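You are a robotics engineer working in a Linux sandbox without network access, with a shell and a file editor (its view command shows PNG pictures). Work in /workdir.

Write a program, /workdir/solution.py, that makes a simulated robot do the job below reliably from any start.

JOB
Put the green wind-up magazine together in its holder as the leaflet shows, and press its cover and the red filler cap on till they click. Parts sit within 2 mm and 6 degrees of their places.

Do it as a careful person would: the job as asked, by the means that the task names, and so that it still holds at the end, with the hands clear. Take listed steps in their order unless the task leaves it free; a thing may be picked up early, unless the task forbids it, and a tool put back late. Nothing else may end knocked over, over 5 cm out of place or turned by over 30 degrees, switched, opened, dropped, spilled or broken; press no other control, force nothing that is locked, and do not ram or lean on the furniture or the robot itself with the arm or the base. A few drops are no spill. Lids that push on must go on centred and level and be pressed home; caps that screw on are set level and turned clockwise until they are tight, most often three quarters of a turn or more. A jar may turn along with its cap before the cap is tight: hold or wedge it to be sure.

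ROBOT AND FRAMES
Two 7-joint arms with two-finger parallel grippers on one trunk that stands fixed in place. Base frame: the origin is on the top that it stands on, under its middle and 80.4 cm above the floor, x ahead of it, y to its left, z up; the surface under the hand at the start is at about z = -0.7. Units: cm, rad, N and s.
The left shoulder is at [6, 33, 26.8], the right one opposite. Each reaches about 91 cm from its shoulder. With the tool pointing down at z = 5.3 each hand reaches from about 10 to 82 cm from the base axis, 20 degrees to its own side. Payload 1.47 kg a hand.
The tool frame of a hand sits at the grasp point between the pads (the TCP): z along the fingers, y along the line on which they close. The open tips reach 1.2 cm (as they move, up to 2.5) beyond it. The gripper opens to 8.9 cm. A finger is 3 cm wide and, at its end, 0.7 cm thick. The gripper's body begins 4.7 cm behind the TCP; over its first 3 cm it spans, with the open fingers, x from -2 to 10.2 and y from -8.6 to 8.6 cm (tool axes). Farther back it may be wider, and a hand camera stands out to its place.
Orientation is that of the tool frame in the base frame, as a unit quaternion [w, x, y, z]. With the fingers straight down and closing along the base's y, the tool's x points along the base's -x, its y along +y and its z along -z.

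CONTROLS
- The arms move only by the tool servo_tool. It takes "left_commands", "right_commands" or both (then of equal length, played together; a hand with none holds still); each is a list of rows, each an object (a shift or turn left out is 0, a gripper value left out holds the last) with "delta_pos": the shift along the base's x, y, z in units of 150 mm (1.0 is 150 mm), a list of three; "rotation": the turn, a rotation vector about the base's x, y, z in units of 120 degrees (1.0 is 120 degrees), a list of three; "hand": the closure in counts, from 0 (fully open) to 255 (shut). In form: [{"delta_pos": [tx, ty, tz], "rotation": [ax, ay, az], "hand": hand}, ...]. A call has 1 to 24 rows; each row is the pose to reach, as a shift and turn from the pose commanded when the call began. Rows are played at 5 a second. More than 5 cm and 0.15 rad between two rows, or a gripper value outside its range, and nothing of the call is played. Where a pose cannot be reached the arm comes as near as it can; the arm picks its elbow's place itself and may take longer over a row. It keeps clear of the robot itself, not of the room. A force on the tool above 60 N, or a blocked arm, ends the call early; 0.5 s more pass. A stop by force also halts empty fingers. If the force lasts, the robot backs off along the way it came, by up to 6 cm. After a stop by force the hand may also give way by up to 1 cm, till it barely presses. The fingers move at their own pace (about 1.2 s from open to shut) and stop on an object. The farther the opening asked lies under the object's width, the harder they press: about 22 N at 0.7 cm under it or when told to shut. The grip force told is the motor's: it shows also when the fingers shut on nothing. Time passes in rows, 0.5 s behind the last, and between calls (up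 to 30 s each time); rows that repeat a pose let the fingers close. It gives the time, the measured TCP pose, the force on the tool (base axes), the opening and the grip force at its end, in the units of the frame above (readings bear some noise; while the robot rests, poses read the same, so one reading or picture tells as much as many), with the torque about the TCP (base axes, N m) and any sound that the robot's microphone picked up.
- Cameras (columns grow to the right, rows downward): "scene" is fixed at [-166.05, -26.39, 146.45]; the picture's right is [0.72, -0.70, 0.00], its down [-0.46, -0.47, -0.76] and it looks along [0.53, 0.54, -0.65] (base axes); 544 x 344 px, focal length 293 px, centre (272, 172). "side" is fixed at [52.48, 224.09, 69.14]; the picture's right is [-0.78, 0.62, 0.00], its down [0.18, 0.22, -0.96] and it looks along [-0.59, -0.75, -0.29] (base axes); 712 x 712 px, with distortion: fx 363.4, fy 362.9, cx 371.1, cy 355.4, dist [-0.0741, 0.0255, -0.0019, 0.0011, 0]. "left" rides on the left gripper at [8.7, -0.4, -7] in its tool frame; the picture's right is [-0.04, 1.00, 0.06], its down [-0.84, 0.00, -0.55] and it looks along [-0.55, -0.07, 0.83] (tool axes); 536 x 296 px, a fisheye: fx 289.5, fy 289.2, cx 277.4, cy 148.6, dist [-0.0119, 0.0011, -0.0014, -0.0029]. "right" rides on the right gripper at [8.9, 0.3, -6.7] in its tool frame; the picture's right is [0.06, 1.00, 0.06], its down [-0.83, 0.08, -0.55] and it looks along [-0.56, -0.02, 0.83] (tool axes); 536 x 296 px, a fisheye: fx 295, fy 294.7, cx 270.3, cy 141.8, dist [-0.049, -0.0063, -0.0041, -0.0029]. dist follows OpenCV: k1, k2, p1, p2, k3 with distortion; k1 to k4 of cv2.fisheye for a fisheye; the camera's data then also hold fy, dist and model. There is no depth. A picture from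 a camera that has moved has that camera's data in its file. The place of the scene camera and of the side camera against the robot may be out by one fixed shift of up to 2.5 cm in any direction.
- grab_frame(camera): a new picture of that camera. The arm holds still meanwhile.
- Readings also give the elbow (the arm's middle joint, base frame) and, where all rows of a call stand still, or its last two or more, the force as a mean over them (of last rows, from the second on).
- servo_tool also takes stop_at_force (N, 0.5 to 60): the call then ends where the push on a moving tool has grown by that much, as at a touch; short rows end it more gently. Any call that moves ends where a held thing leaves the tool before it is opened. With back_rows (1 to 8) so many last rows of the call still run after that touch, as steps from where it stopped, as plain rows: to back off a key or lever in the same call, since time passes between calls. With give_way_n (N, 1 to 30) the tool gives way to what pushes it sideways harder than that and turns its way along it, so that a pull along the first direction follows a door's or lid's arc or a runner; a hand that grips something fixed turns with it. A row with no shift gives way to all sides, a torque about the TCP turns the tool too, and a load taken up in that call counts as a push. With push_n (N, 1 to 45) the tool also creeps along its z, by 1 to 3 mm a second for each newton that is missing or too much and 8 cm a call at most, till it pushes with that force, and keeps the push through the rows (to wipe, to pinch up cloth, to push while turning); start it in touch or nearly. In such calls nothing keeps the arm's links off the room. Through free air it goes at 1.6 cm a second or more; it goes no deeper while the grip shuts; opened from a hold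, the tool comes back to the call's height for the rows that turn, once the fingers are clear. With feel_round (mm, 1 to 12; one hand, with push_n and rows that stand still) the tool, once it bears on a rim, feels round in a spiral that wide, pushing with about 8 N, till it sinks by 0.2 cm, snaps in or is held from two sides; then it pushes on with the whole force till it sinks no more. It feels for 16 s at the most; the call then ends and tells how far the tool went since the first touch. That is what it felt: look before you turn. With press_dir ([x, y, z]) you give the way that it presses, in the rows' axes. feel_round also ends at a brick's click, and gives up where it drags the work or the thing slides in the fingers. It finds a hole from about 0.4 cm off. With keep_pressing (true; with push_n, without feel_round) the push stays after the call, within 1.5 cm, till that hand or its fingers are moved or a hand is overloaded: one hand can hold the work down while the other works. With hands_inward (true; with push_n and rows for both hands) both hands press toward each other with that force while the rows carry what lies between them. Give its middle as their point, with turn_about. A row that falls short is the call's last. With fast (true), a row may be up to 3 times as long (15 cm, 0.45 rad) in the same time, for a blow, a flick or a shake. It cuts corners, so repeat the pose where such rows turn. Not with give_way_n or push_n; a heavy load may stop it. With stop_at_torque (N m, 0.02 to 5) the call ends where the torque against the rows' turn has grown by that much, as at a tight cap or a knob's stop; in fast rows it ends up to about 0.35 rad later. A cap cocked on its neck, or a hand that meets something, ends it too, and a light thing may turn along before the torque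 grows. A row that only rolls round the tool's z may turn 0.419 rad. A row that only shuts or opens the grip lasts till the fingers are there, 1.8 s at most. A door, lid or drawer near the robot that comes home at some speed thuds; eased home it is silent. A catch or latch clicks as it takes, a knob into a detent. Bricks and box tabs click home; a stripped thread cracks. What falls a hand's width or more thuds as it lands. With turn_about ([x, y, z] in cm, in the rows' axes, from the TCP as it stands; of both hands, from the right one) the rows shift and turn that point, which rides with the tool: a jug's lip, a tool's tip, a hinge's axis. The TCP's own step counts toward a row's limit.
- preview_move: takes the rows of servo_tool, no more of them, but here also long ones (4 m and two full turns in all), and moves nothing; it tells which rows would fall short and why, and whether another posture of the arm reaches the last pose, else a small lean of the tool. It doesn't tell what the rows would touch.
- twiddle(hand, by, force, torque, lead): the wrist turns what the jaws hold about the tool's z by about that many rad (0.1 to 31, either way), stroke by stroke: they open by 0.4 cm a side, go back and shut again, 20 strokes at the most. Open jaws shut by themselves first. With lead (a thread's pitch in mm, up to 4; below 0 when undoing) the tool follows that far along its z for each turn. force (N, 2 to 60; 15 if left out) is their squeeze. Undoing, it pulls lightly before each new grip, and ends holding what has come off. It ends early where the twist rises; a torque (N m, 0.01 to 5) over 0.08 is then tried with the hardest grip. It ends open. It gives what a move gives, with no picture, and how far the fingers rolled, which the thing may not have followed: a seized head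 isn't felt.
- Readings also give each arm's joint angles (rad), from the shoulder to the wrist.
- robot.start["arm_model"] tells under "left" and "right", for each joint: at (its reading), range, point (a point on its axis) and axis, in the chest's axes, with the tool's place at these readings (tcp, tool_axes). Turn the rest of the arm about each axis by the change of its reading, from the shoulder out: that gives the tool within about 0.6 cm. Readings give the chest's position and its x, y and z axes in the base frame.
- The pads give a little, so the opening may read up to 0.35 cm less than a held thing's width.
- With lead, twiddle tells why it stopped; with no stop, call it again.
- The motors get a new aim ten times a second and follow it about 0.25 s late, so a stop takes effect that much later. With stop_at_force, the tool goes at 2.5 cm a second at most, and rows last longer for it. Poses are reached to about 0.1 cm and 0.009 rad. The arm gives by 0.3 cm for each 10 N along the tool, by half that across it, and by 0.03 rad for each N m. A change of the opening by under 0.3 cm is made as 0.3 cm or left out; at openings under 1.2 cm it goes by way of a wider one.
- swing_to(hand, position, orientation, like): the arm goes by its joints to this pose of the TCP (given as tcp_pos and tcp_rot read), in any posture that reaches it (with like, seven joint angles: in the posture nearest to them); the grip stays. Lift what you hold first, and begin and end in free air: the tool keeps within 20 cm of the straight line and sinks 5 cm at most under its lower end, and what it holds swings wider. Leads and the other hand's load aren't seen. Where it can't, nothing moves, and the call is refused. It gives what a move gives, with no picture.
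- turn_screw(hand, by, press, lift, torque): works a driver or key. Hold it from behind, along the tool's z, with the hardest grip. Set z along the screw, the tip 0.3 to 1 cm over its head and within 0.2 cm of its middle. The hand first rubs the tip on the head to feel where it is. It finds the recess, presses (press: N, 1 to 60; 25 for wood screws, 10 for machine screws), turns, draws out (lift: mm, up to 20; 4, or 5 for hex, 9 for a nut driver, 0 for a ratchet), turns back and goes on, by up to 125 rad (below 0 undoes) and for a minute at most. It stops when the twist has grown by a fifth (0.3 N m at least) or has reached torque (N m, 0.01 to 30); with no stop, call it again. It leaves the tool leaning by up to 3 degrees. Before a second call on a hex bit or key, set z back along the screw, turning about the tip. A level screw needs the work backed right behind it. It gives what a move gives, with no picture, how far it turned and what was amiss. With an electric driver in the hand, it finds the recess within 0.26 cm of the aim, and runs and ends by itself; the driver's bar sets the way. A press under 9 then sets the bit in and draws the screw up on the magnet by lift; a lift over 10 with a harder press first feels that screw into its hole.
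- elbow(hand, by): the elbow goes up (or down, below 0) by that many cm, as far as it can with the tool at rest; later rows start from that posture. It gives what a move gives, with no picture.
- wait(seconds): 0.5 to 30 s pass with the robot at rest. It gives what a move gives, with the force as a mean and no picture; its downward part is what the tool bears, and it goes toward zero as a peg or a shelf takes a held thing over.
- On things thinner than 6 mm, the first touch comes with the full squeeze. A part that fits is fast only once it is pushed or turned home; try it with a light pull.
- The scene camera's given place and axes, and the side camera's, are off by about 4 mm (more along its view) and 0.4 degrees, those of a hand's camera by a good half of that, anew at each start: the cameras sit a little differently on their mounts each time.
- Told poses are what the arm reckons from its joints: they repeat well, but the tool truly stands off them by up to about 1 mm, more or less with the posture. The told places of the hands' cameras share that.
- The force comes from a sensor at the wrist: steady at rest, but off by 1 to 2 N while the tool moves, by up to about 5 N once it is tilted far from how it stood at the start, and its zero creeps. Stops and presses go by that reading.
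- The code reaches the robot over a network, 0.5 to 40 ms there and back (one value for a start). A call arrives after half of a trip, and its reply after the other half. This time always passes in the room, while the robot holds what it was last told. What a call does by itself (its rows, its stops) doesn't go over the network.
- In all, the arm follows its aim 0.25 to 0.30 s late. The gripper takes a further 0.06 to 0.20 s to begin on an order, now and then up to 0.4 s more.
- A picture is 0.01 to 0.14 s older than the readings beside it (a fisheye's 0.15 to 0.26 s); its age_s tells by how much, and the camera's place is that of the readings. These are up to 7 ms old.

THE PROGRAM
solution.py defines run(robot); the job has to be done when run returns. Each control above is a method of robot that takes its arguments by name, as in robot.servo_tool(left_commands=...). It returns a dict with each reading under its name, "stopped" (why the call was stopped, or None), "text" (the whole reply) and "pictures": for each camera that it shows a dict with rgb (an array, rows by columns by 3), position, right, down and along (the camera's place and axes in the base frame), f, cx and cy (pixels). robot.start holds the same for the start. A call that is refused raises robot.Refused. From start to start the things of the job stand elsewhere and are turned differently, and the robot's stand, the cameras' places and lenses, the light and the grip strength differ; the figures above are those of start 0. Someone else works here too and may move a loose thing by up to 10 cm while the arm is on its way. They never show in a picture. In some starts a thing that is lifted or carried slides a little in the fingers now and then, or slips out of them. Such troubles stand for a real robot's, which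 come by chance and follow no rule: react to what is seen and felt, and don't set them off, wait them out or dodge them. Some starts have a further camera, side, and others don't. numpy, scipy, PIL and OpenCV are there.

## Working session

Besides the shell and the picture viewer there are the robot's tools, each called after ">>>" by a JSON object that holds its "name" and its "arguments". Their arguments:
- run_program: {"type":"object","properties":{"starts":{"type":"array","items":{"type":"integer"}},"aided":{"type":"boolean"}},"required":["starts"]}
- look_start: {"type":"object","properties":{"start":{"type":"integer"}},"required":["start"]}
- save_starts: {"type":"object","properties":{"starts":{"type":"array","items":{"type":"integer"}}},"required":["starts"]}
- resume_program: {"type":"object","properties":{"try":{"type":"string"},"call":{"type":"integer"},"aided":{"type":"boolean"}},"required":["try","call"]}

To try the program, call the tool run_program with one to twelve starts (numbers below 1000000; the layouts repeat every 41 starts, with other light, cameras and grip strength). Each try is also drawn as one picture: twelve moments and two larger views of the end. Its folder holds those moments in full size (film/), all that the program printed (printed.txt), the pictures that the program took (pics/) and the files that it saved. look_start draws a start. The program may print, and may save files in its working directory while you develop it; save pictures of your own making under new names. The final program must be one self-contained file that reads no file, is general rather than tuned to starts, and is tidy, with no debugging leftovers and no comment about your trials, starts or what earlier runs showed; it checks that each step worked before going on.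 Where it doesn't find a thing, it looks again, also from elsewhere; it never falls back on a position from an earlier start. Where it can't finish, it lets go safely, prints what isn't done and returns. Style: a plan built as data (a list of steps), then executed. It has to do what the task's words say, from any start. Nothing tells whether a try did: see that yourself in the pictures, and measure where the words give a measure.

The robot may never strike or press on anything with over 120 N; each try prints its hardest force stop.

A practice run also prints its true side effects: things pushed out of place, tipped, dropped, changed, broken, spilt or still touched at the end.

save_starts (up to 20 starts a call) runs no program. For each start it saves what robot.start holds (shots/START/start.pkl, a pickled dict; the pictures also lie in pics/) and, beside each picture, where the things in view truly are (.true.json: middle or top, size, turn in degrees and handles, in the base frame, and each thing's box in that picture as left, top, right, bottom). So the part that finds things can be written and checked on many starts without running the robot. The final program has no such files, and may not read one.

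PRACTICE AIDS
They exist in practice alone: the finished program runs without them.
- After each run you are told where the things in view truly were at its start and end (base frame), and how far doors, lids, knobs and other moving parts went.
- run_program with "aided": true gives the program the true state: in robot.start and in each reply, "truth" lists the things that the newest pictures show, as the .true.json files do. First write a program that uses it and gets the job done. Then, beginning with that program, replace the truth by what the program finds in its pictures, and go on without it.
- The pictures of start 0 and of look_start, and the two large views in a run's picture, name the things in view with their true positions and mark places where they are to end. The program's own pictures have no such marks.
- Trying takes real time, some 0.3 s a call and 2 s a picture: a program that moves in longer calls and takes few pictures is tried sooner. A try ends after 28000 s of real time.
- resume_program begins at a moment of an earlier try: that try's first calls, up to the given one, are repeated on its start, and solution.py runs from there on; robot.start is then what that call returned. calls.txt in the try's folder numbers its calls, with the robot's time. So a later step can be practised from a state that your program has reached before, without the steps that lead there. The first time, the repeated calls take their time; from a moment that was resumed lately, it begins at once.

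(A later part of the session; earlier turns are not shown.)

>>> {"name": "run_program", "arguments": {"starts": [1024,1025,1026,1027,1028,1029,1030,1031,1032,1033,1034,1035]}}

```text
start 1024: the program ran to its end; ended at 767 s after 473 calls; force stops 0; side effects: none; picture: runs/034_start1024/film.png
truly, at the start (base frame, cm): winding wheel middle [46.4, 12.7, 0.6], turned -153.0 degrees; spring drum middle [32.1, 20.0, 0.6], turned -13.0 degrees; idler gear middle [26.8, -18.2, 0.6], turned 95.0 degrees; feed gear middle [36.6, 3.1, 0.6], turned -81.0 degrees; orange feed tube middle [15.3, -12.1, 0.6], turned 59.0 degrees; ballast weight middle [16.6, 4.6, 0.6], turned -100.0 degrees; green magazine cover middle [22.6, 31.3, 0.4], turned 173.0 degrees; red filler cap middle [13.7, 16.6, 0.4], turned -115.0 degrees; yellow pellet bottle middle [44.2, -7.7, 6.9], turned 124.0 degrees; magazine leaflet middle [65.1, -0.4, 14.3], turned -88.0 degrees; green magazine shell middle [28.5, -0.6, 1.5], turned -87.0 degrees; pen pot middle [52.7, 38.1, 4.8], turned 59.0 degrees
truly, at the end (base frame, cm): winding wheel middle [28.0, 7.0, 1.7], turned -137.0 degrees; spring drum middle [28.2, 3.2, 1.7], turned -26.0 degrees; idler gear middle [27.2, 0.2, 1.7], turned 34.0 degrees; feed gear middle [28.5, -1.9, 1.7], turned -34.0 degrees; orange feed tube middle [30.6, -6.7, 1.7], turned -87.0 degrees; ballast weight middle [27.9, -6.3, 1.7], turned -87.0 degrees; green magazine cover middle [28.4, -0.5, 2.3], turned -87.0 degrees; red filler cap middle [28.5, -6.0, 3.5], turned 157.0 degrees
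Trying to lay the cover on: something lies where the green magazine cover was to go.
Setting it down: something lies where the green magazine cover was to go.
Setting it down: something lies where the green magazine cover was to go.
The magazine is assembled.

start 1025: the program ran to its end; ended at 773 s after 468 calls; force stops 0; side effects: none; picture: runs/034_start1025/film.png
truly, at the start (base frame, cm): winding wheel middle [22.8, 42.6, 0.3], turned 41.0 degrees; spring drum middle [42.0, -11.4, 0.3], turned 115.0 degrees; idler gear middle [15.8, 14.8, 0.3], turned -50.0 degrees; feed gear middle [18.0, 22.6, 0.3], turned -149.0 degrees; orange feed tube middle [33.7, -20.6, 0.3], turned -168.0 degrees; ballast weight middle [28.0, 26.7, 0.3], turned -146.0 degrees; green magazine cover middle [43.5, 10.9, 0.1], turned -63.0 degrees; red filler cap middle [29.6, -5.3, 0.1], turned -64.0 degrees; magazine leaflet middle [65.5, 4.7, 13.7], turned -92.0 degrees; green magazine shell middle [28.9, 9.5, 1.3], turned -94.0 degrees; wooden roof middle [20.1, 55.5, 1.3], turned -14.0 degrees
truly, at the end (base frame, cm): winding wheel middle [29.4, 16.7, 1.5], turned -51.0 degrees; spring drum middle [29.1, 13.0, 1.5], turned 141.0 degrees; idler gear middle [27.8, 10.3, 1.5], turned -51.0 degrees; feed gear middle [28.8, 8.1, 1.5], turned 100.0 degrees; orange feed tube middle [30.3, 3.3, 1.5], turned -93.0 degrees; ballast weight middle [27.7, 3.9, 1.5], turned -94.0 degrees; green magazine cover middle [28.9, 9.5, 2.1], turned -94.0 degrees; red filler cap middle [28.4, 4.2, 3.3], turned -52.0 degrees
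The magazine is assembled.

start 1026: the program ran to its end; ended at 844 s after 499 calls; force stops 0; side effects: none; picture: runs/034_start1026/film.png
truly, at the start (base frame, cm): winding wheel middle [40.5, 28.9, 0.5], turned -22.0 degrees; spring drum middle [19.0, 33.0, 0.5], turned -9.0 degrees; idler gear middle [27.9, -3.9, 0.5], turned 95.0 degrees; feed gear middle [21.4, 27.3, 0.5], turned 16.0 degrees; orange feed tube middle [14.5, 13.5, 0.5], turned 98.0 degrees; ballast weight middle [8.5, 12.4, 0.5], turned -83.0 degrees; green magazine cover middle [41.6, 10.3, 0.4], turned -63.0 degrees; red filler cap middle [15.3, -17.4, 0.4], turned 80.0 degrees; magazine leaflet middle [60.8, 20.3, 12.7], turned -88.0 degrees; green magazine shell middle [26.5, 11.8, 1.5], turned -88.0 degrees; pen pot middle [31.7, -26.1, 4.8], turned -22.0 degrees; wooden roof middle [12.1, 54.1, 1.8], turned -1.0 degrees
truly, at the end (base frame, cm): winding wheel middle [26.3, 18.8, 1.7], turned -49.0 degrees; spring drum middle [26.5, 15.2, 1.7], turned 36.0 degrees; feed gear middle [26.6, 10.4, 1.7], turned -71.0 degrees; orange feed tube middle [28.5, 6.0, 1.7], turned -88.0 degrees; green magazine cover middle [26.5, 11.8, 2.3], turned -88.0 degrees; red filler cap middle [26.5, 6.6, 3.5], turned 172.0 degrees
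Trying to seat the spring drum: the spring drum is not where it was seen.
The magazine is assembled.

start 1027: the program ran to its end; ended at 882 s after 497 calls; force stops 0; side effects: none; picture: runs/034_start1027/film.png
truly, at the start (base frame, cm): winding wheel middle [42.9, 14.5, 0.7], turned -38.0 degrees; spring drum middle [18.8, 36.5, 0.7], turned -145.0 degrees; idler gear middle [47.5, 11.2, 0.7], turned -176.0 degrees; feed gear middle [36.6, 37.3, 0.7], turned -159.0 degrees; orange feed tube middle [21.0, -3.6, 0.7], turned 145.0 degrees; ballast weight middle [15.5, 12.7, 0.7], turned -11.0 degrees; green magazine cover middle [35.7, -5.5, 0.6], turned 179.0 degrees; red filler cap middle [16.9, 19.5, 0.6], turned -131.0 degrees; magazine leaflet middle [62.5, 9.9, 13.3], turned -94.0 degrees; green magazine shell middle [31.1, 18.3, 1.7], turned -95.0 degrees; brass thumb nut middle [26.9, -27.0, 4.9], turned -95.0 degrees; loader leaflet middle [61.0, -36.4, 13.3], turned -95.0 degrees; black crank middle [26.7, -34.6, 5.5], turned -95.0 degrees; grey loader cover middle [26.8, -33.5, 3.7], turned -95.0 degrees; blue loader body middle [26.7, -34.1, 3.3], turned -95.0 degrees; wooden roof middle [18.1, 57.3, 1.8], turned 20.0 degrees
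truly, at the end (base frame, cm): winding wheel middle [31.7, 25.2, 1.9], turned -177.0 degrees; spring drum middle [31.4, 21.6, 1.9], turned 103.0 degrees; idler gear middle [30.1, 19.1, 1.9], turned 86.0 degrees; feed gear middle [31.0, 16.9, 1.9], turned 164.0 degrees; orange feed tube middle [32.4, 12.3, 1.9], turned -95.0 degrees; ballast weight middle [29.9, 13.0, 1.9], turned -95.0 degrees; green magazine cover middle [31.1, 18.2, 2.5], turned -95.0 degrees; red filler cap middle [30.5, 13.2, 3.7], turned 60.0 degrees
Trying to seat the spring drum: there is no way to carry the spring drum.
The magazine is assembled.

start 1028: the program ran to its end; ended at 1153 s after 679 calls; force stops 0; side effects: none; picture: runs/034_start1028/film.png
truly, at the start (base frame, cm): winding wheel middle [20.5, 6.0, 0.9], turned -92.0 degrees; spring drum middle [46.7, 2.1, 0.9], turned 48.0 degrees; idler gear middle [38.2, 22.9, 0.9], turned -133.0 degrees; feed gear middle [45.1, 32.1, 0.9], turned 102.0 degrees; orange feed tube middle [11.8, -6.4, 0.9], turned 101.0 degrees; ballast weight middle [45.9, -4.9, 0.9], turned 13.0 degrees; green magazine cover middle [38.3, 11.1, 0.7], turned 95.0 degrees; red filler cap middle [29.9, 28.0, 0.7], turned -109.0 degrees; yellow pellet bottle middle [52.9, 53.1, 7.0], turned 120.0 degrees; magazine leaflet middle [62.0, 17.3, 13.9], turned -83.0 degrees; pen pot middle [35.2, -20.5, 5.0], turned -74.0 degrees; green magazine shell middle [27.7, 12.1, 1.9], turned -84.0 degrees; brass thumb nut middle [32.1, -34.5, 5.3], turned -84.0 degrees
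truly, at the end (base frame, cm): winding wheel middle [26.9, 19.5, 2.1], turned -101.0 degrees; spring drum middle [27.3, 15.7, 2.1], turned -28.0 degrees; idler gear middle [26.4, 12.8, 2.1], turned -145.0 degrees; feed gear middle [27.8, 10.7, 2.1], turned -34.0 degrees; orange feed tube middle [30.1, 5.9, 2.1], turned -84.0 degrees; ballast weight middle [27.3, 6.4, 2.1], turned -84.0 degrees; green magazine cover middle [27.6, 12.1, 2.9], turned -84.0 degrees; red filler cap middle [29.9, 28.0, 0.7], turned -109.0 degrees
Trying to seat the spring drum: the spring drum is not in the fingers.
Trying to seat the feed gear: the feed gear is not in the fingers.
Trying to press the cover till it clicks: the green magazine cover did not click.
Trying to press the cover till it clicks: the green magazine cover did not click.
Trying to press the cover till it clicks: the green magazine cover did not click.
Not done: press the cover till it clicks; set the filler cap in; press the filler cap till it clicks.

start 1029: the program ran to its end; ended at 658 s after 398 calls; force stops 0; side effects: none; picture: runs/034_start1029/film.png
truly, at the start (base frame, cm): winding wheel middle [47.1, -10.5, 0.1], turned 171.0 degrees; spring drum middle [43.3, 4.2, 0.1], turned -96.0 degrees; idler gear middle [17.3, -11.4, 0.1], turned 158.0 degrees; feed gear middle [50.0, -4.5, 0.1], turned -116.0 degrees; orange feed tube middle [27.5, 17.0, 0.1], turned 46.0 degrees; ballast weight middle [10.8, 0.1, 0.1], turned -154.0 degrees; green magazine cover middle [37.7, -0.4, -0.1], turned -24.0 degrees; red filler cap middle [39.5, 8.2, -0.1], turned -154.0 degrees; yellow pellet bottle middle [22.9, -28.0, 6.3], turned 46.0 degrees; green magazine shell middle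 [27.7, -7.0, 1.0], turned -48.0 degrees; magazine leaflet middle [54.8, 16.1, 12.7], turned -47.0 degrees; brass thumb nut middle [58.0, -40.8, 4.2], turned -48.0 degrees; grey loader cover middle [62.7, -45.3, 3.0], turned -48.0 degrees; black crank middle [63.5, -46.2, 4.8], turned -48.0 degrees; blue loader body middle [63.1, -45.8, 2.6], turned -48.0 degrees; brass thumb nut middle [66.8, -50.4, 4.2], turned -48.0 degrees
truly, at the end (base frame, cm): winding wheel middle [22.9, -1.8, 1.2], turned -162.0 degrees; spring drum middle [25.3, -4.5, 1.2], turned 52.0 degrees; idler gear middle [26.3, -7.2, 1.2], turned 35.0 degrees; feed gear middle [28.6, -8.0, 1.2], turned -13.0 degrees; orange feed tube middle [33.0, -10.3, 1.2], turned -48.0 degrees; ballast weight middle [30.7, -11.7, 1.2], turned 132.0 degrees; green magazine cover middle [27.7, -7.0, 1.8], turned -48.0 degrees; red filler cap middle [31.0, -11.0, 3.0], turned -127.0 degrees
The magazine is assembled.

start 1030: the program ran to its end; ended at 728 s after 456 calls; force stops 0; side effects: none; picture: runs/034_start1030/film.png
truly, at the start (base frame, cm): winding wheel middle [15.7, 14.1, 0.2], turned -59.0 degrees; spring drum middle [30.8, 36.4, 0.2], turned 67.0 degrees; idler gear middle [41.1, 17.6, 0.2], turned -144.0 degrees; feed gear middle [18.4, 1.7, 0.2], turned 179.0 degrees; orange feed tube middle [17.3, 7.9, 0.2], turned -34.0 degrees; ballast weight middle [43.7, 0.8, 0.2], turned -150.0 degrees; green magazine cover middle [37.3, -14.2, 0.1], turned 90.0 degrees; red filler cap middle [40.4, 25.1, 0.0], turned -22.0 degrees; pen pot middle [44.2, 37.1, 4.5], turned 38.0 degrees; magazine leaflet middle [65.0, 14.8, 13.4], turned -91.0 degrees; green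 magazine shell middle [28.1, 9.3, 1.2], turned -94.0 degrees; yellow pellet bottle middle [40.4, -42.4, 6.6], turned -122.0 degrees; wooden roof middle [19.8, 52.0, 1.5], turned 5.0 degrees
truly, at the end (base frame, cm): winding wheel middle [28.6, 16.6, 1.4], turned -78.0 degrees; spring drum middle [28.3, 12.9, 1.4], turned 124.0 degrees; idler gear middle [27.0, 10.2, 1.4], turned -132.0 degrees; feed gear middle [28.0, 7.9, 1.4], turned 176.0 degrees; orange feed tube middle [29.5, 3.0, 1.4], turned -93.0 degrees; ballast weight middle [26.9, 3.7, 1.4], turned -94.0 degrees; green magazine cover middle [28.1, 9.3, 2.0], turned -94.0 degrees; red filler cap middle [27.6, 4.0, 3.3], turned -63.0 degrees
Trying to seat the spring drum: there is no way to carry the spring drum.
The magazine is assembled.

start 1031: the program ran to its end; ended at 1031 s after 600 calls; force stops 0; side effects: none; picture: runs/034_start1031/film.png
truly, at the start (base frame, cm): winding wheel middle [19.4, 3.3, 0.2], turned 172.0 degrees; spring drum middle [15.9, 18.6, 0.2], turned -19.0 degrees; idler gear middle [36.7, 25.1, 0.2], turned -136.0 degrees; feed gear middle [13.7, -0.1, 0.2], turned -107.0 degrees; orange feed tube middle [33.1, 34.6, 0.2], turned 28.0 degrees; ballast weight middle [47.5, -11.2, 0.2], turned -139.0 degrees; green magazine cover middle [45.0, 4.6, 0.1], turned 166.0 degrees; red filler cap middle [14.6, 28.6, 0.1], turned 61.0 degrees; magazine leaflet middle [65.4, 4.7, 12.7], turned -93.0 degrees; green magazine shell middle [30.2, 7.4, 1.3], turned -93.0 degrees; wooden roof middle [23.6, 51.8, 1.3], turned -9.0 degrees; yellow pellet bottle middle [63.2, 43.0, 6.3], turned 37.0 degrees; pen pot middle [30.8, -24.7, 4.3], turned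 40.0 degrees
truly, at the end (base frame, cm): winding wheel middle [30.6, 15.2, 1.5], turned 165.0 degrees; spring drum middle [30.4, 11.2, 1.5], turned 72.0 degrees; orange feed tube middle [31.7, 0.9, 1.5], turned -93.0 degrees; ballast weight middle [28.9, 1.5, 1.5], turned 87.0 degrees; green magazine cover middle [30.2, 7.4, 2.2], turned -93.0 degrees; red filler cap middle [29.6, 1.8, 3.5], turned -32.0 degrees
Trying to seat the idler gear: the idler gear is not in the fingers.
Trying to set the filler cap in: there is no way to carry the red filler cap.
The magazine is assembled.

start 1032: the program ran to its end; ended at 838 s after 516 calls; force stops 0; side effects: none; picture: runs/034_start1032/film.png
truly, at the start (base frame, cm): winding wheel middle [42.3, 45.3, 0.6], turned -80.0 degrees; spring drum middle [7.5, 59.8, 0.6], turned -143.0 degrees; idler gear middle [16.4, 34.5, 0.6], turned -109.0 degrees; feed gear middle [37.2, 53.7, 0.6], turned 70.0 degrees; orange feed tube middle [30.1, 23.8, 0.6], turned 62.0 degrees; ballast weight middle [16.8, 13.3, 0.6], turned 65.0 degrees; green magazine cover middle [27.1, 70.1, 0.5], turned -19.0 degrees; red filler cap middle [21.3, 24.0, 0.5], turned 15.0 degrees; yellow pellet bottle middle [39.9, 14.5, 6.8], turned 25.0 degrees; loader leaflet middle [64.2, -10.6, 14.4], turned -88.0 degrees; brass thumb nut middle [28.0, -4.8, 5.2], turned -88.0 degrees; black crank middle [28.8, -13.2, 5.9], turned -88.0 degrees; grey loader cover middle [28.7, -12.0, 3.9], turned -88.0 degrees; blue loader body middle [28.8, -12.6, 3.4], turned -88.0 degrees; brass thumb nut middle [28.6, -19.1, 5.2], turned -88.0 degrees; wooden roof middle [6.9, 86.4, 1.7], turned 7.0 degrees
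truly, at the end (base frame, cm): winding wheel middle [26.4, 50.3, 1.9], turned 56.0 degrees; spring drum middle [26.5, 46.4, 1.9], turned -91.0 degrees; feed gear middle [26.7, 41.1, 1.9], turned 104.0 degrees; orange feed tube middle [28.8, 36.3, 1.9], turned -88.0 degrees; green magazine cover middle [26.7, 42.6, 2.5], turned -88.0 degrees; red filler cap middle [26.7, 36.9, 3.8], turned 77.0 degrees
Trying to seat the spring drum: the spring drum is not where it was seen.
Trying to seat the ballast weight: the ballast weight was not found.
The magazine is assembled.

start 1033: the program ran to its end; ended at 627 s after 398 calls; force stops 0; side effects: none; picture: runs/034_start1033/film.png
truly, at the start (base frame, cm): winding wheel middle [30.7, 18.9, 0.6], turned -60.0 degrees; spring drum middle [41.9, 22.3, 0.6], turned -23.0 degrees; idler gear middle [36.7, 18.2, 0.6], turned 100.0 degrees; feed gear middle [33.9, -18.4, 0.6], turned 173.0 degrees; orange feed tube middle [50.7, -1.0, 0.6], turned 110.0 degrees; ballast weight middle [10.5, 7.3, 0.6], turned 131.0 degrees; green magazine cover middle [41.1, 4.1, 0.4], turned -98.0 degrees; red filler cap middle [17.6, 10.9, 0.4], turned -74.0 degrees; yellow pellet bottle middle [49.1, -23.5, 6.7], turned -11.0 degrees; magazine leaflet middle [65.2, 10.2, 13.5], turned -92.0 degrees; green magazine shell middle [30.2, 6.3, 1.5], turned -91.0 degrees; brass thumb nut middle [29.0, -40.9, 4.7], turned -91.0 degrees
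truly, at the end (base frame, cm): spring drum middle [30.3, 9.7, 1.7], turned -52.0 degrees; feed gear middle [30.2, 5.0, 1.7], turned -169.0 degrees; orange feed tube middle [31.8, 0.4, 1.7], turned -91.0 degrees; green magazine cover middle [30.2, 6.3, 2.3], turned -91.0 degrees; red filler cap middle [30.0, 1.2, 3.5], turned -60.0 degrees
The magazine is assembled.

start 1034: the program ran to its end; ended at 669 s after 408 calls; force stops 0; side effects: none; picture: runs/034_start1034/film.png
truly, at the start (base frame, cm): winding wheel middle [6.8, 13.9, 0.4], turned 25.0 degrees; spring drum middle [21.7, 2.4, 0.4], turned 139.0 degrees; idler gear middle [41.6, 15.5, 0.4], turned -53.0 degrees; feed gear middle [13.9, 9.4, 0.4], turned 83.0 degrees; orange feed tube middle [43.3, 25.2, 0.4], turned 97.0 degrees; ballast weight middle [25.3, -14.0, 0.4], turned -67.0 degrees; green magazine cover middle [27.2, 22.2, 0.2], turned -168.0 degrees; red filler cap middle [12.8, -1.0, 0.2], turned -170.0 degrees; magazine leaflet middle [63.2, -4.2, 13.8], turned -99.0 degrees; yellow pellet bottle middle [39.8, -14.0, 6.7], turned 40.0 degrees; green magazine shell middle [29.9, 2.4, 1.5], turned -97.0 degrees; wooden roof middle [24.9, 54.2, 1.5], turned 1.0 degrees; target rail middle [30.8, 68.6, 0.2], turned 6.0 degrees; pen pot middle [60.1, 36.5, 4.6], turned -63.0 degrees; black clamp nut middle [11.3, 66.2, 0.5], turned -72.0 degrees
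truly, at the end (base frame, cm): winding wheel middle [30.8, 9.5, 1.7], turned 94.0 degrees; spring drum middle [30.3, 5.9, 1.7], turned 130.0 degrees; idler gear middle [28.8, 3.3, 1.7], turned -45.0 degrees; feed gear middle [29.7, 1.0, 1.7], turned 61.0 degrees; orange feed tube middle [30.9, -3.7, 1.7], turned -97.0 degrees; ballast weight middle [28.3, -3.0, 1.7], turned 83.0 degrees; green magazine cover middle [29.9, 2.4, 2.3], turned -97.0 degrees; red filler cap middle [29.0, -2.7, 3.7], turned 152.0 degrees
The magazine is assembled.

start 1035: the program ran to its end; ended at 405 s after 237 calls; force stops 1, the hardest at 75 N; side effects: none; picture: runs/034_start1035/film.png
truly, at the start (base frame, cm): winding wheel middle [9.5, 7.2, 0.5], turned 154.0 degrees; spring drum middle [32.4, -22.0, 0.5], turned 152.0 degrees; idler gear middle [5.0, 5.6, 0.5], turned 21.0 degrees; feed gear middle [26.4, 6.2, 0.5], turned 30.0 degrees; orange feed tube middle [7.0, 19.5, 0.5], turned 134.0 degrees; ballast weight middle [25.4, -25.1, 0.5], turned -105.0 degrees; red filler cap middle [10.3, -12.0, 0.3], turned -149.0 degrees; magazine leaflet middle [36.1, -3.4, 7.6], turned -67.0 degrees; green magazine shell middle [18.6, -6.9, 1.4], turned -43.0 degrees; brass thumb nut middle [50.0, -36.2, 4.6], turned -43.0 degrees; yellow pellet bottle middle [34.0, -41.3, 6.1], turned 110.0 degrees
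truly, at the end (base frame, cm): winding wheel middle [9.5, 7.2, 0.5], turned 154.0 degrees; spring drum middle [33.9, -20.8, 0.5], turned 148.0 degrees; idler gear middle [5.0, 5.6, 0.5], turned 21.0 degrees; orange feed tube middle [7.0, 19.5, 0.5], turned 134.0 degrees; ballast weight middle [25.4, -25.1, 0.5], turned -105.0 degrees; red filler cap middle [10.3, -12.0, 0.3], turned -149.0 degrees
Trying to seat the spring drum: the spring drum was not found.
Trying to seat the spring drum: the spring drum was not found.
Trying to seat the spring drum: no hand has room to take the spring drum.
Trying to seat the spring drum: no hand has room to take the spring drum.
Trying to seat the spring drum: no hand has room to take the spring drum.
Trying to seat the spring drum: no hand has room to take the spring drum.
Trying to seat the spring drum: no hand has room to take the spring drum.
Trying to seat the spring drum: no hand has room to take the spring drum.
Trying to seat the spring drum: no hand has room to take the spring drum.
Trying to seat the spring drum: no hand has room to take the spring drum.
Not done: seat the spring drum; seat the winding wheel; seat the idler gear; seat the feed gear; seat the orange feed tube; seat the ballast weight; lay the cover on; press the cover till it clicks; set the filler cap in; press the filler cap till it clicks.
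```

```bash
cd /workdir; ls runs/034_start1028 runs/034_start1028/pics | head -20; grep -n "click" runs/034_start1028/calls.txt | head; tail -5 runs/034_start1028/calls.txt | cut -c1-300
```

```text
runs/034_start1028:
calls.txt
film
film.png
pics
printed.txt
solution.py

runs/034_start1028/pics:
000_left.json
000_left.png
000_right.json
000_right.png
000_scene.json
000_scene.png
000_side.json
000_side.png
009_right.json
009_right.png
020_right.json
675 1146.0 s servo_tool
676 1147.0 s servo_tool
677 1148.8 s swing_to
678 1150.5 s swing_to
679 1153.1 s swing_to
```

View /workdir/runs/034_start1035/film.png

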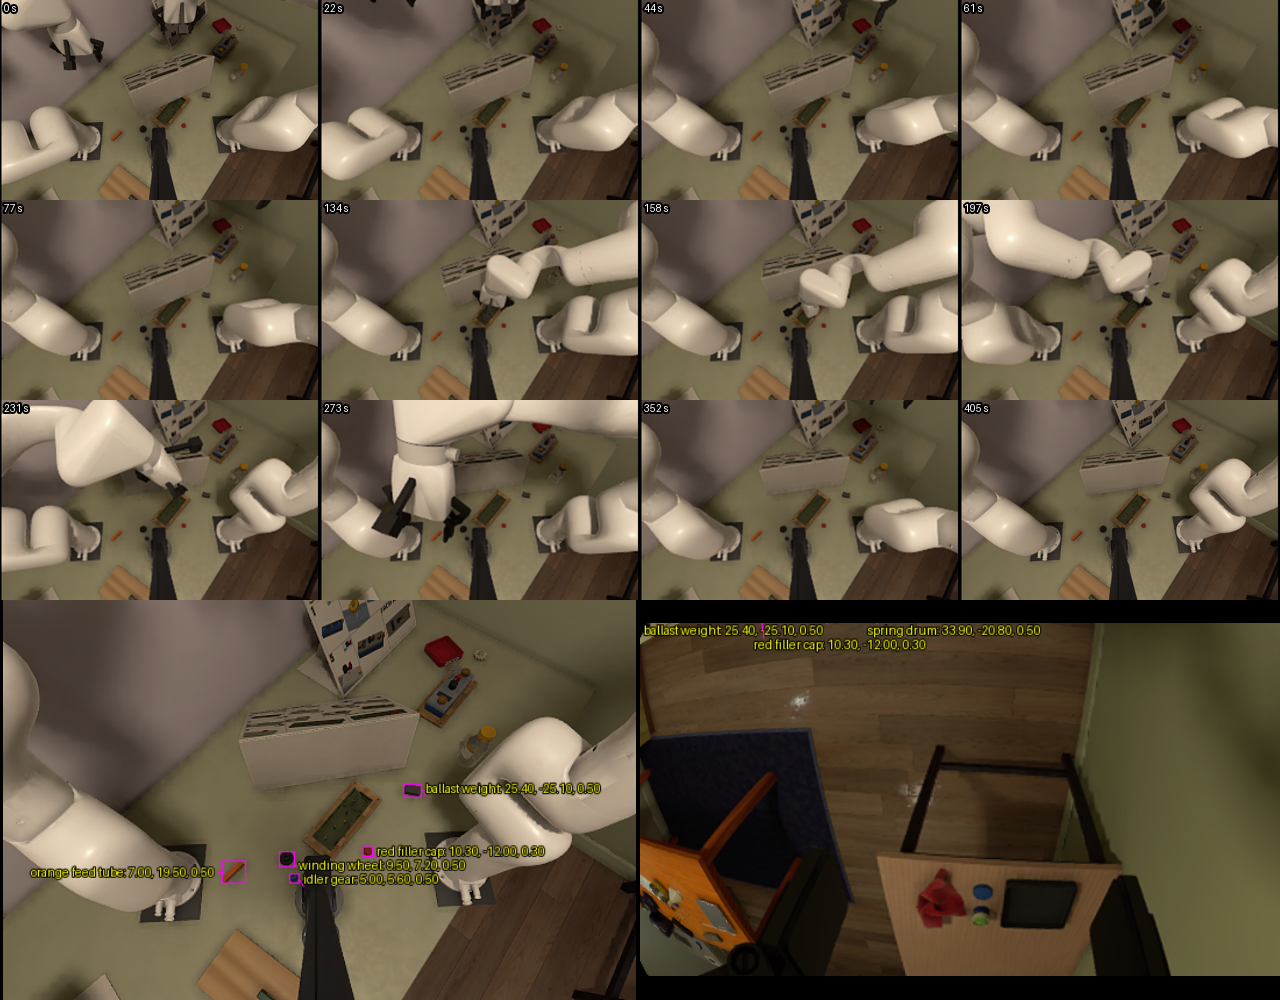

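View /workdir/runs/034_start1028/film.png

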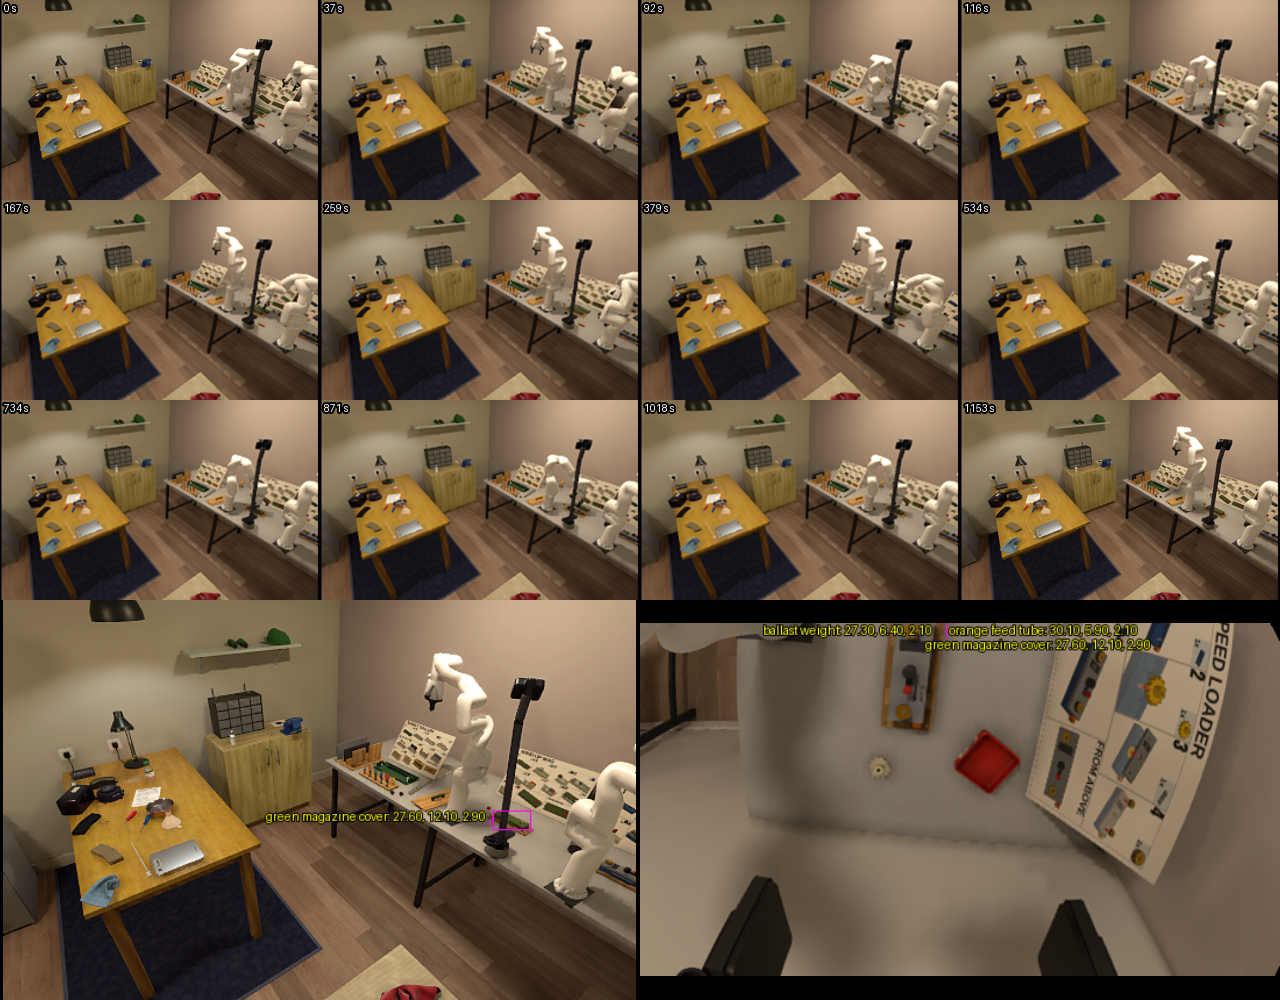

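```bash
cd /workdir; ls runs/034_start1028/pics | grep png | tail -40 | tr '\n' ' '; echo; sed -n '500,679p' runs/034_start1028/calls.txt | awk '{printf "%s:%s:%s ", $1,$2,substr($4,1,2)}'; echo; cat dev/show.py
```

```text
473_left.png 478_left.png 483_left.png 494_left.png 515_left.png 520_left.png 524_left.png 527_left.png 530_left.png 535_left.png 538_left.png 552_left.png 556_left.png 561_left.png 564_left.png 567_left.png 572_left.png 575_left.png 580_left.png 585_left.png 590_left.png 602_left.png 622_left.png 628_left.png 632_left.png 635_left.png 638_left.png 642_left.png 645_left.png 660_left.png 664_left.png 668_left.png 671_left.png 674_left.png 678_left.png 682_left.png 687_left.png 692_left.png 697_left.png 714_left.png 
500:855.4:sw 501:857.7:sw 502:859.3:se 503:860.3:wa 504:860.3:gr 505:864.5:sw 506:866.9:sw 507:867.9:wa 508:867.9:gr 509:869.1:sw 510:870.2:sw 511:871.2:wa 512:871.2:gr 513:874.3:sw 514:875.3:wa 515:875.3:gr 516:878.4:sw 517:879.4:wa 518:879.4:gr 519:883.5:se 520:885.5:sw 521:887.5:sw 522:888.5:wa 523:888.5:gr 524:892.0:se 525:893.0:wa 526:893.0:gr 527:894.3:se 528:897.8:se 529:899.6:se 530:900.6:wa 531:900.6:gr 532:902.4:se 533:903.5:sw 534:904.6:sw 535:905.6:wa 536:905.6:gr 537:908.0:se 538:910.6:se 539:911.9:se 540:912.9:wa 541:912.9:gr 542:913.9:se 543:914.8:se 544:917.4:se 545:918.8:se 546:919.9:se 547:920.9:se 548:922.8:se 549:926.8:se 550:928.9:se 551:930.0:wa 552:930.0:gr 553:931.0:sw 554:932.0:se 555:934.3:se 556:938.0:se 557:941.2:se 558:942.1:se 559:943.5:se 560:946.7:se 561:947.6:se 562:949.0:se 563:952.2:se 564:953.1:se 565:954.4:se 566:955.6:se 567:956.5:se 568:958.6:sw 569:960.8:sw 570:963.1:se 571:964.1:wa 572:964.1:gr 573:965.4:sw 574:966.5:sw 575:967.6:sw 576:968.6:wa 577:968.6:gr 578:972.0:sw 579:975.5:sw 580:976.5:wa 581:976.5:gr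 582:979.9:sw 583:980.9:wa 584:980.9:gr 585:983.7:sw 586:984.7:wa 587:984.7:gr 588:1007.7:se 589:1011.7:sw 590:1012.7:wa 591:1012.7:gr 592:1015.9:se 593:1016.9:wa 594:1016.9:gr 595:1018.2:se 596:1021.7:se 597:1023.5:se 598:1024.8:se 599:1025.8:sw 600:1026.7:sw 601:1031.8:se 602:1033.4:se 603:1035.1:se 604:1037.0:sw 605:1039.4:sw 606:1040.9:se 607:1041.9:wa 608:1041.9:gr 609:1046.0:sw 610:1048.5:sw 611:1049.5:wa 612:1049.5:gr 613:1050.8:sw 614:1051.9:sw 615:1052.9:wa 616:1052.9:gr 617:1056.3:sw 618:1057.3:wa 619:1057.3:gr 620:1060.1:sw 621:1061.1:wa 622:1061.1:gr 623:1064.7:se 624:1069.0:sw 625:1070.0:wa 626:1070.0:gr 627:1073.4:se 628:1074.4:wa 629:1074.4:gr 630:1075.7:se 631:1079.2:se 632:1081.5:se 633:1082.5:wa 634:1082.5:gr 635:1084.3:se 636:1086.2:sw 637:1087.3:sw 638:1088.3:wa 639:1088.3:gr 640:1091.5:se 641:1094.3:se 642:1095.5:se 643:1096.5:wa 644:1096.5:gr 645:1097.5:se 646:1098.4:se 647:1099.9:se 648:1100.8:se 649:1101.8:se 650:1103.3:se 651:1104.3:se 652:1105.2:se 653:1107.7:se 654:1109.0:se 655:1110.1:se 656:1111.1:se 657:1113.2:se 658:1117.2:se 659:1119.2:se 660:1120.2:wa 661:1120.2:gr 662:1121.2:sw 663:1122.1:se 664:1124.5:se 665:1128.3:se 666:1131.4:se 667:1132.4:se 668:1134.0:se 669:1137.1:se 670:1138.1:se 671:1139.4:se 672:1142.6:se 673:1143.5:se 674:1144.9:se 675:1146.0:se 676:1147.0:se 677:1148.8:sw 678:1150.5:sw 679:1153.1:sw 
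"""show.py run n n n ... (negative: without overlay)"""
from d import *
ims=[];L=[]
for a in sys.argv[1:]:
    if 'start' in a: run=a;continue
    v=pic(run,abs(int(a)));ims.append(draw(v,list(v.things.values()) if int(a)>0 else [],1));L.append(v.f[14:-4])
mont(ims,2 if len(ims)<5 else 3,'/workdir/dev/c.png',L)
```

```bash
cd /workdir && cat src/e_arm.py
```

```text
# ---------------------------------------------------------------- arms

WRIST_LENGTH = 24.7


def beads(start, end, radius, count):
    """Spheres (x, y, z, radius) in a row."""
    return np.c_[np.linspace(start, end, count), np.full(count, radius)]


def gap_between(first, second):
    apart = np.linalg.norm(first[:, None, :3] - second[None, :, :3], axis=2)
    return (apart - first[:, None, 3] - second[None, :, 3]).min()


POLE = np.vstack([beads([-2, 0, 12], [-15, 0, 70], 2.4, 20), beads([-12, -4, 79], [-12, 4, 79], 6.5, 3)])
# The robot's mast with its foot and bracket: all that it may hide from a camera, and what the arms keep away from.
MAST = np.vstack([beads([0, 0, 1], [0, 0, 6], 5.0, 3), beads([-8, 0, 10], [4.0, 0, 10], 3.4, 6), POLE])
MAST_CORE = np.vstack([beads([0, 0, 1], [0, 0, 6], 3.2, 3), beads([-8, 0, 10], [3.0, 0, 10], 0.8, 8), POLE])


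def hand_spheres(pose, opening):
    """The gripper above its finger tips, with its camera and the box opposite."""
    rows = [beads([8.9, 0, -7.6], [9.6, 0, -8.6], 2.3, 2), beads([8, 0, -10], [4, 0, -13], 1.6, 3)]
    for side in (-1, 1):
        finger, end = side * opening / 2, tip_reach(opening)
        rows += [beads([0, side * 1.8, -8.5], [0, side * 1.0, -14], 3.8, 3),
                 beads([-4.6, side, -9.5], [-4.6, side, -13], 2.2, 2),
                 beads([0, finger + side * 0.4, end - 4], [0, finger + side * 2.6, end - 7.5], 1.8, 3)]
    spheres = np.vstack(rows)
    spheres[:, :3] = pose.world(spheres[:, :3])
    return spheres


class Arm:
    """One arm: its kinematics and its plain moves. `readings` is shared with the other arm."""

    def __init__(self, robot, side, readings):
        self.robot, self.side, self.readings = robot, side, readings
        self.model = {key: np.array(value, float) for key, value in robot.start["arm_model"][side].items()}
        self.chest = np.array(readings["chest position"], float)
        self.shoulder = self.model["point"][0] + self.chest
        self.aim, self.parking = self.pose, self.joints
        picture = robot.start["pictures"][side]
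        self.lens = self.pose.local(np.array(picture["position"]))
        self.sight = np.array(picture["along"]) @ self.pose.axes
        self.mount_error = np.zeros(6)
        self.clicks = 0
        self.barred = []   # poses that it has failed to reach
        self.refused = []  # places to which a planned way has failed

    @property
    def pose(self):
        axes = Rotation.from_quat(np.roll(self.readings[self.side + "_tcp_rot"], -1)).as_matrix()
        return Pose(np.array(self.readings[self.side + "_tcp_pos"], float), axes)

    @property
    def joints(self):
        return np.array(self.readings[self.side + "_joint angles"], float)

    @property
    def opening(self):
        return self.readings[self.side + "_opening"]

    def chain(self, joints):
        """The joints' points and axes, and the tool's pose."""
        spin, shift, points, axes = np.eye(3), self.chest, [], []
        for point, axis, angle in zip(self.model["point"], self.model["axis"], joints - self.model["at"]):
            points.append(spin @ point + shift)
            axes.append(spin @ axis)
            spin = spin @ turn(axis * angle)
            shift = points[-1] - spin @ point
        tool = Pose(spin @ self.model["tcp"] + shift, spin @ self.model["tool_axes"].T)
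        return np.array(points), np.array(axes), tool

    def polar(self, pose):
        """The wrist's radius and bearing about the shoulder; the tool's height, twist and pitch."""
        wrist = pose.world(-WRIST_LENGTH * UP) - self.shoulder
        bearing = np.arctan2(wrist[1], wrist[0])
        heading = np.arctan2(pose.axes[0, 1], -pose.axes[1, 1])
        return np.array([np.hypot(*wrist[:2]), bearing, pose.position[2], wrap(heading - bearing),
                         np.arctan2(pose.axes[2, 0], -pose.axes[2, 2])])

    def from_polar(self, radius, bearing, height, twist, pitch):
        axes = tool_axes(bearing + twist, pitch)
        wrist = self.shoulder + radius * np.array([np.cos(bearing), np.sin(bearing), 0])
        return Pose(wrist + WRIST_LENGTH * axes[:, 2], axes).at_height(height)

    def posture(self, pose):
        """The joint angles that reach the pose with the elbow up, or None."""
        if not 19 < np.linalg.norm(pose.world(-WRIST_LENGTH * UP) - self.shoulder) < 71.5:
            return None
        if any(pose.apart(barred) < 2 for barred in self.barred):
            return None
        _, bearing, _, twist, _ = self.polar(pose)
        first, last = np.sign(self.model["axis"][[0, 6], 2])
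        joints = np.array([first * bearing, -0.1, 0, 2.1, 0, 1.14, last * twist])
        ease = np.array([1, 1, 0.1, 1, 1, 1, 1])
        for _ in range(30):
            points, axes, tool = self.chain(joints)
            miss = np.r_[(pose.position - tool.position) / 30, turn_between(tool.axes, pose.axes)]
            if np.abs(miss).max() < 2e-3:
                low, high = self.model["range"].T
                return joints if np.all((joints > low + 0.06) & (joints < high - 0.06)) else None
            slope = np.c_[np.cross(axes, tool.position - points) / 30, axes].T
            step = ease * (slope.T @ np.linalg.solve(slope * ease @ slope.T + 1e-3 * np.eye(6), miss))
            joints = joints + step / max(1, np.abs(step).max() / 0.4)
        return None

    def pedestal(self):
        foot = np.r_[self.shoulder[:2], 0]
        return np.vstack([beads(foot - UP, foot, 6.3, 1), beads(foot + 3 * UP, foot + 15 * UP, 5.0, 5),
                          beads(foot + 19 * UP, foot, 6.0, 1), beads(self.shoulder, foot, 10.0, 1)])

    def links(self, joints):
        """Spheres round the upper arm, and round the forearm and wrist."""
        points, axes, tool = self.chain(joints)
        bend = points[4] + axes[4] * ((points[3] - points[4]) @ axes[4])
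        upper = np.vstack([beads(points[1], points[2], 7.0, 6)[1:], beads(points[3], bend, 7.5, 2)])
        lower = np.vstack([beads(bend, points[4], 5.5, 7), beads(points[4] - 3 * axes[5], points[4] + 3 * axes[5], 5.5, 2),
                           beads(tool.world(-WRIST_LENGTH * UP), tool.world(-17 * UP), 4.6, 3)])
        return upper, lower

    def body(self, joints):
        return np.vstack([*self.links(joints), hand_spheres(self.chain(joints)[2], FULL_OPENING)])

    def silhouette(self, joints):
        """Spheres that cover all of it but the hand in a picture."""
        return np.vstack([self.pedestal(), np.vstack(self.links(joints)) + (0, 0, 0, 1.5)])

    def looking_at(self, target, distance, heading, slant):
        """The pose in which the camera aims at the target, `slant` off the vertical."""
        axes = tool_axes(heading, np.arctan2(-self.sight[0], self.sight[2]) - slant)
        return Pose(target - axes @ (self.lens + distance * self.sight), axes)

    def _note(self, reply, aim):
        """Takes in a reply; True if the move went all the way."""
        self.readings.update(reply)
        self.clicks += any(sound in str(reply.get("heard")) for sound in ("snap", "click"))
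        fell_short = "out of reach" in reply["text"]
        if fell_short and aim:
            self.barred.append(aim)
        whole = not (reply["stopped"] or fell_short)
        self.aim = aim if whole and aim else self.pose
        return whole

    def _rows(self, pose, stride, rests, opening=None):
        shift, spin = pose.position - self.aim.position, turn_between(self.aim.axes, pose.axes)
        count = int(max(np.linalg.norm(shift) / stride, np.linalg.norm(spin) / 0.13)) + 1
        count = min(count, 24 - rests)
        grip = {} if opening is None else {"hand": float(np.clip(255 * (1 - opening / FULL_OPENING), 0, 255))}
        shares = [step / count for step in range(1, count + 1)] + [1.0] * rests
        return {self.side + "_commands": [{"delta_pos": (shift * share / 15).tolist(),
                                           "rotation": (spin * share / np.radians(120)).tolist(), **grip}
                                          for share in shares]}

    def can_slide(self, pose):
        return "fall short" not in self.robot.preview_move(**self._rows(pose, 4.0, 0))["text"]

    def slide(self, pose, stride=3.0, rests=1, opening=None, **options):
        """Moves in a straight line."""
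        reply = self.robot.servo_tool(**self._rows(pose, stride, rests, opening), **options)
        return self._note(reply, None if "push_n" in options else pose)

    def lower(self, goal, beyond, slack=0.3):
        """Goes down through the goal till it touches, twice if it stops short; gives the height left over the goal."""
        opening = self.opening
        for _ in range(2):
            self.slide(goal.shifted(-beyond * UP), 0.15, stop_at_force=3.5)
            if self.pose.position[2] < goal.position[2] + slack or self.opening < opening - 0.3:
                break
        return self.pose.position[2] - goal.position[2]

    def feel_round(self):
        """Presses what is held down lightly, and searches in a spiral for the place where it sinks in."""
        self.slide(self.aim, rests=3, push_n=10, press_dir=[0, 0, -1], feel_round=3)

    def rise(self, height, stride=2.0):
        """Goes straight up, if the TCP is under that height."""
        if self.aim.position[2] < height - 0.1:
            self.slide(self.aim.at_height(height), stride)

    def straighten(self):
        """Turns the hand about the TCP till the fingers point down."""
        along = self.aim.axes[:, 2]
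        spin = np.arccos(np.clip(-along[2], -1, 1)) * unit(np.cross(UP, along))
        self.slide(Pose(self.aim.position, turn(spin) @ self.aim.axes), stop_at_force=10)

    def set_opening(self, opening):
        if abs(opening - self.opening) > 0.1:
            self.slide(self.aim, opening=opening, rests=2)

    def swing(self, pose, joints, halvings=3):
        """Moves by the joints; short stretches on which that is refused are made in a straight line."""
        orientation = np.roll(Rotation.from_matrix(pose.axes).as_quat(), 1)
        try:
            return self._note(self.robot.swing_to(hand=self.side, position=pose.position.tolist(),
                                                  orientation=orientation.tolist(), like=joints.tolist()), pose)
        except self.robot.Refused:
            if pose.apart(self.aim) < 14:
                arrived = self.can_slide(pose) and self.slide(pose, stop_at_force=10)
            else:
                middle = (self.joints + joints) / 2
                halfway = self.chain(middle)[2]
                arrived = (halvings > 0 and halfway.position[2] > min(pose.position[2], self.aim.position[2]) - 1
                           and all(self.swing(*stop, halvings - 1) for stop in ((halfway, middle), (pose, joints))))
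        if not arrived:
            self.barred.append(pose)
        return arrived

    def rest(self):
        self._note(self.robot.wait(seconds=0.5), self.aim)

    def look(self):
        self.rest()
        picture = self.robot.grab_frame(camera=self.side)["pictures"][self.side]
        return View(picture, self.pose, self.opening, self.mount_error)
```

```bash
cd /workdir && ls runs/034_start1028/pics | grep png | tr '\n' ' ' | cut -c1-2500; cat > dev/mp.py <<'E'
"""mp.py rundir n n n ... : montage of raw pics by call number"""
import sys,glob,cv2,numpy as np
d=sys.argv[1];ims=[]
for n in sys.argv[2:]:
    f=glob.glob(f'/workdir/runs/{d}/pics/{int(n):03d}_*.png')[0];im=cv2.imread(f);cv2.putText(im,n,(5,18),0,.6,(0,255,255),2);ims.append(im)
c=2 if len(ims)<5 else 3
while len(ims)%c: ims.append(ims[0]*0)
m=np.vstack([np.hstack(ims[i:i+c]) for i in range(0,len(ims),c)])
if c==2: m=cv2.resize(m,None,fx=1.5,fy=1.5,interpolation=cv2.INTER_CUBIC)
cv2.imwrite('/workdir/dev/c.png',m)
E
```

```text
000_left.png 000_right.png 000_scene.png 000_side.png 009_right.png 020_right.png 024_right.png 032_right.png 038_right.png 042_right.png 052_left.png 060_left.png 063_left.png 069_left.png 074_left.png 077_left.png 082_left.png 087_left.png 108_right.png 112_right.png 117_right.png 121_right.png 126_right.png 130_right.png 135_right.png 147_right.png 151_right.png 156_right.png 159_right.png 165_right.png 168_right.png 183_right.png 189_right.png 194_right.png 197_right.png 202_right.png 207_right.png 210_right.png 215_right.png 221_right.png 233_right.png 237_right.png 243_right.png 246_right.png 251_right.png 257_right.png 269_right.png 273_right.png 278_right.png 281_right.png 287_right.png 293_right.png 305_right.png 310_right.png 316_right.png 320_right.png 332_right.png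 337_right.png 345_left.png 351_left.png 355_left.png 361_left.png 364_left.png 369_left.png 374_left.png 386_left.png 390_left.png 394_left.png 399_left.png 402_left.png 407_left.png 411_left.png 423_left.png 427_left.png 432_left.png 435_left.png 440_left.png 447_left.png 457_left.png 461_left.png 466_left.png 470_left.png 473_left.png 478_left.png 483_left.png 494_left.png 515_left.png 520_left.png 524_left.png 527_left.png 530_left.png 535_left.png 538_left.png 552_left.png 556_left.png 561_left.png 564_left.png 567_left.png 572_left.png 575_left.png 580_left.png 585_left.png 590_left.png 602_left.png 622_left.png 628_left.png 632_left.png 635_left.png 638_left.png 642_left.png 645_left.png 660_left.png 664_left.png 668_left.png 671_left.png 674_left.png 678_left.png 682_left.png 687_left.png 692_left.png 697_left.png 714_left.png 
```

```bash
cd /workdir && python dev/mp.py 034_start1028 305 386 423 457 483 494 602 714 697
```

```text
(no output)
```

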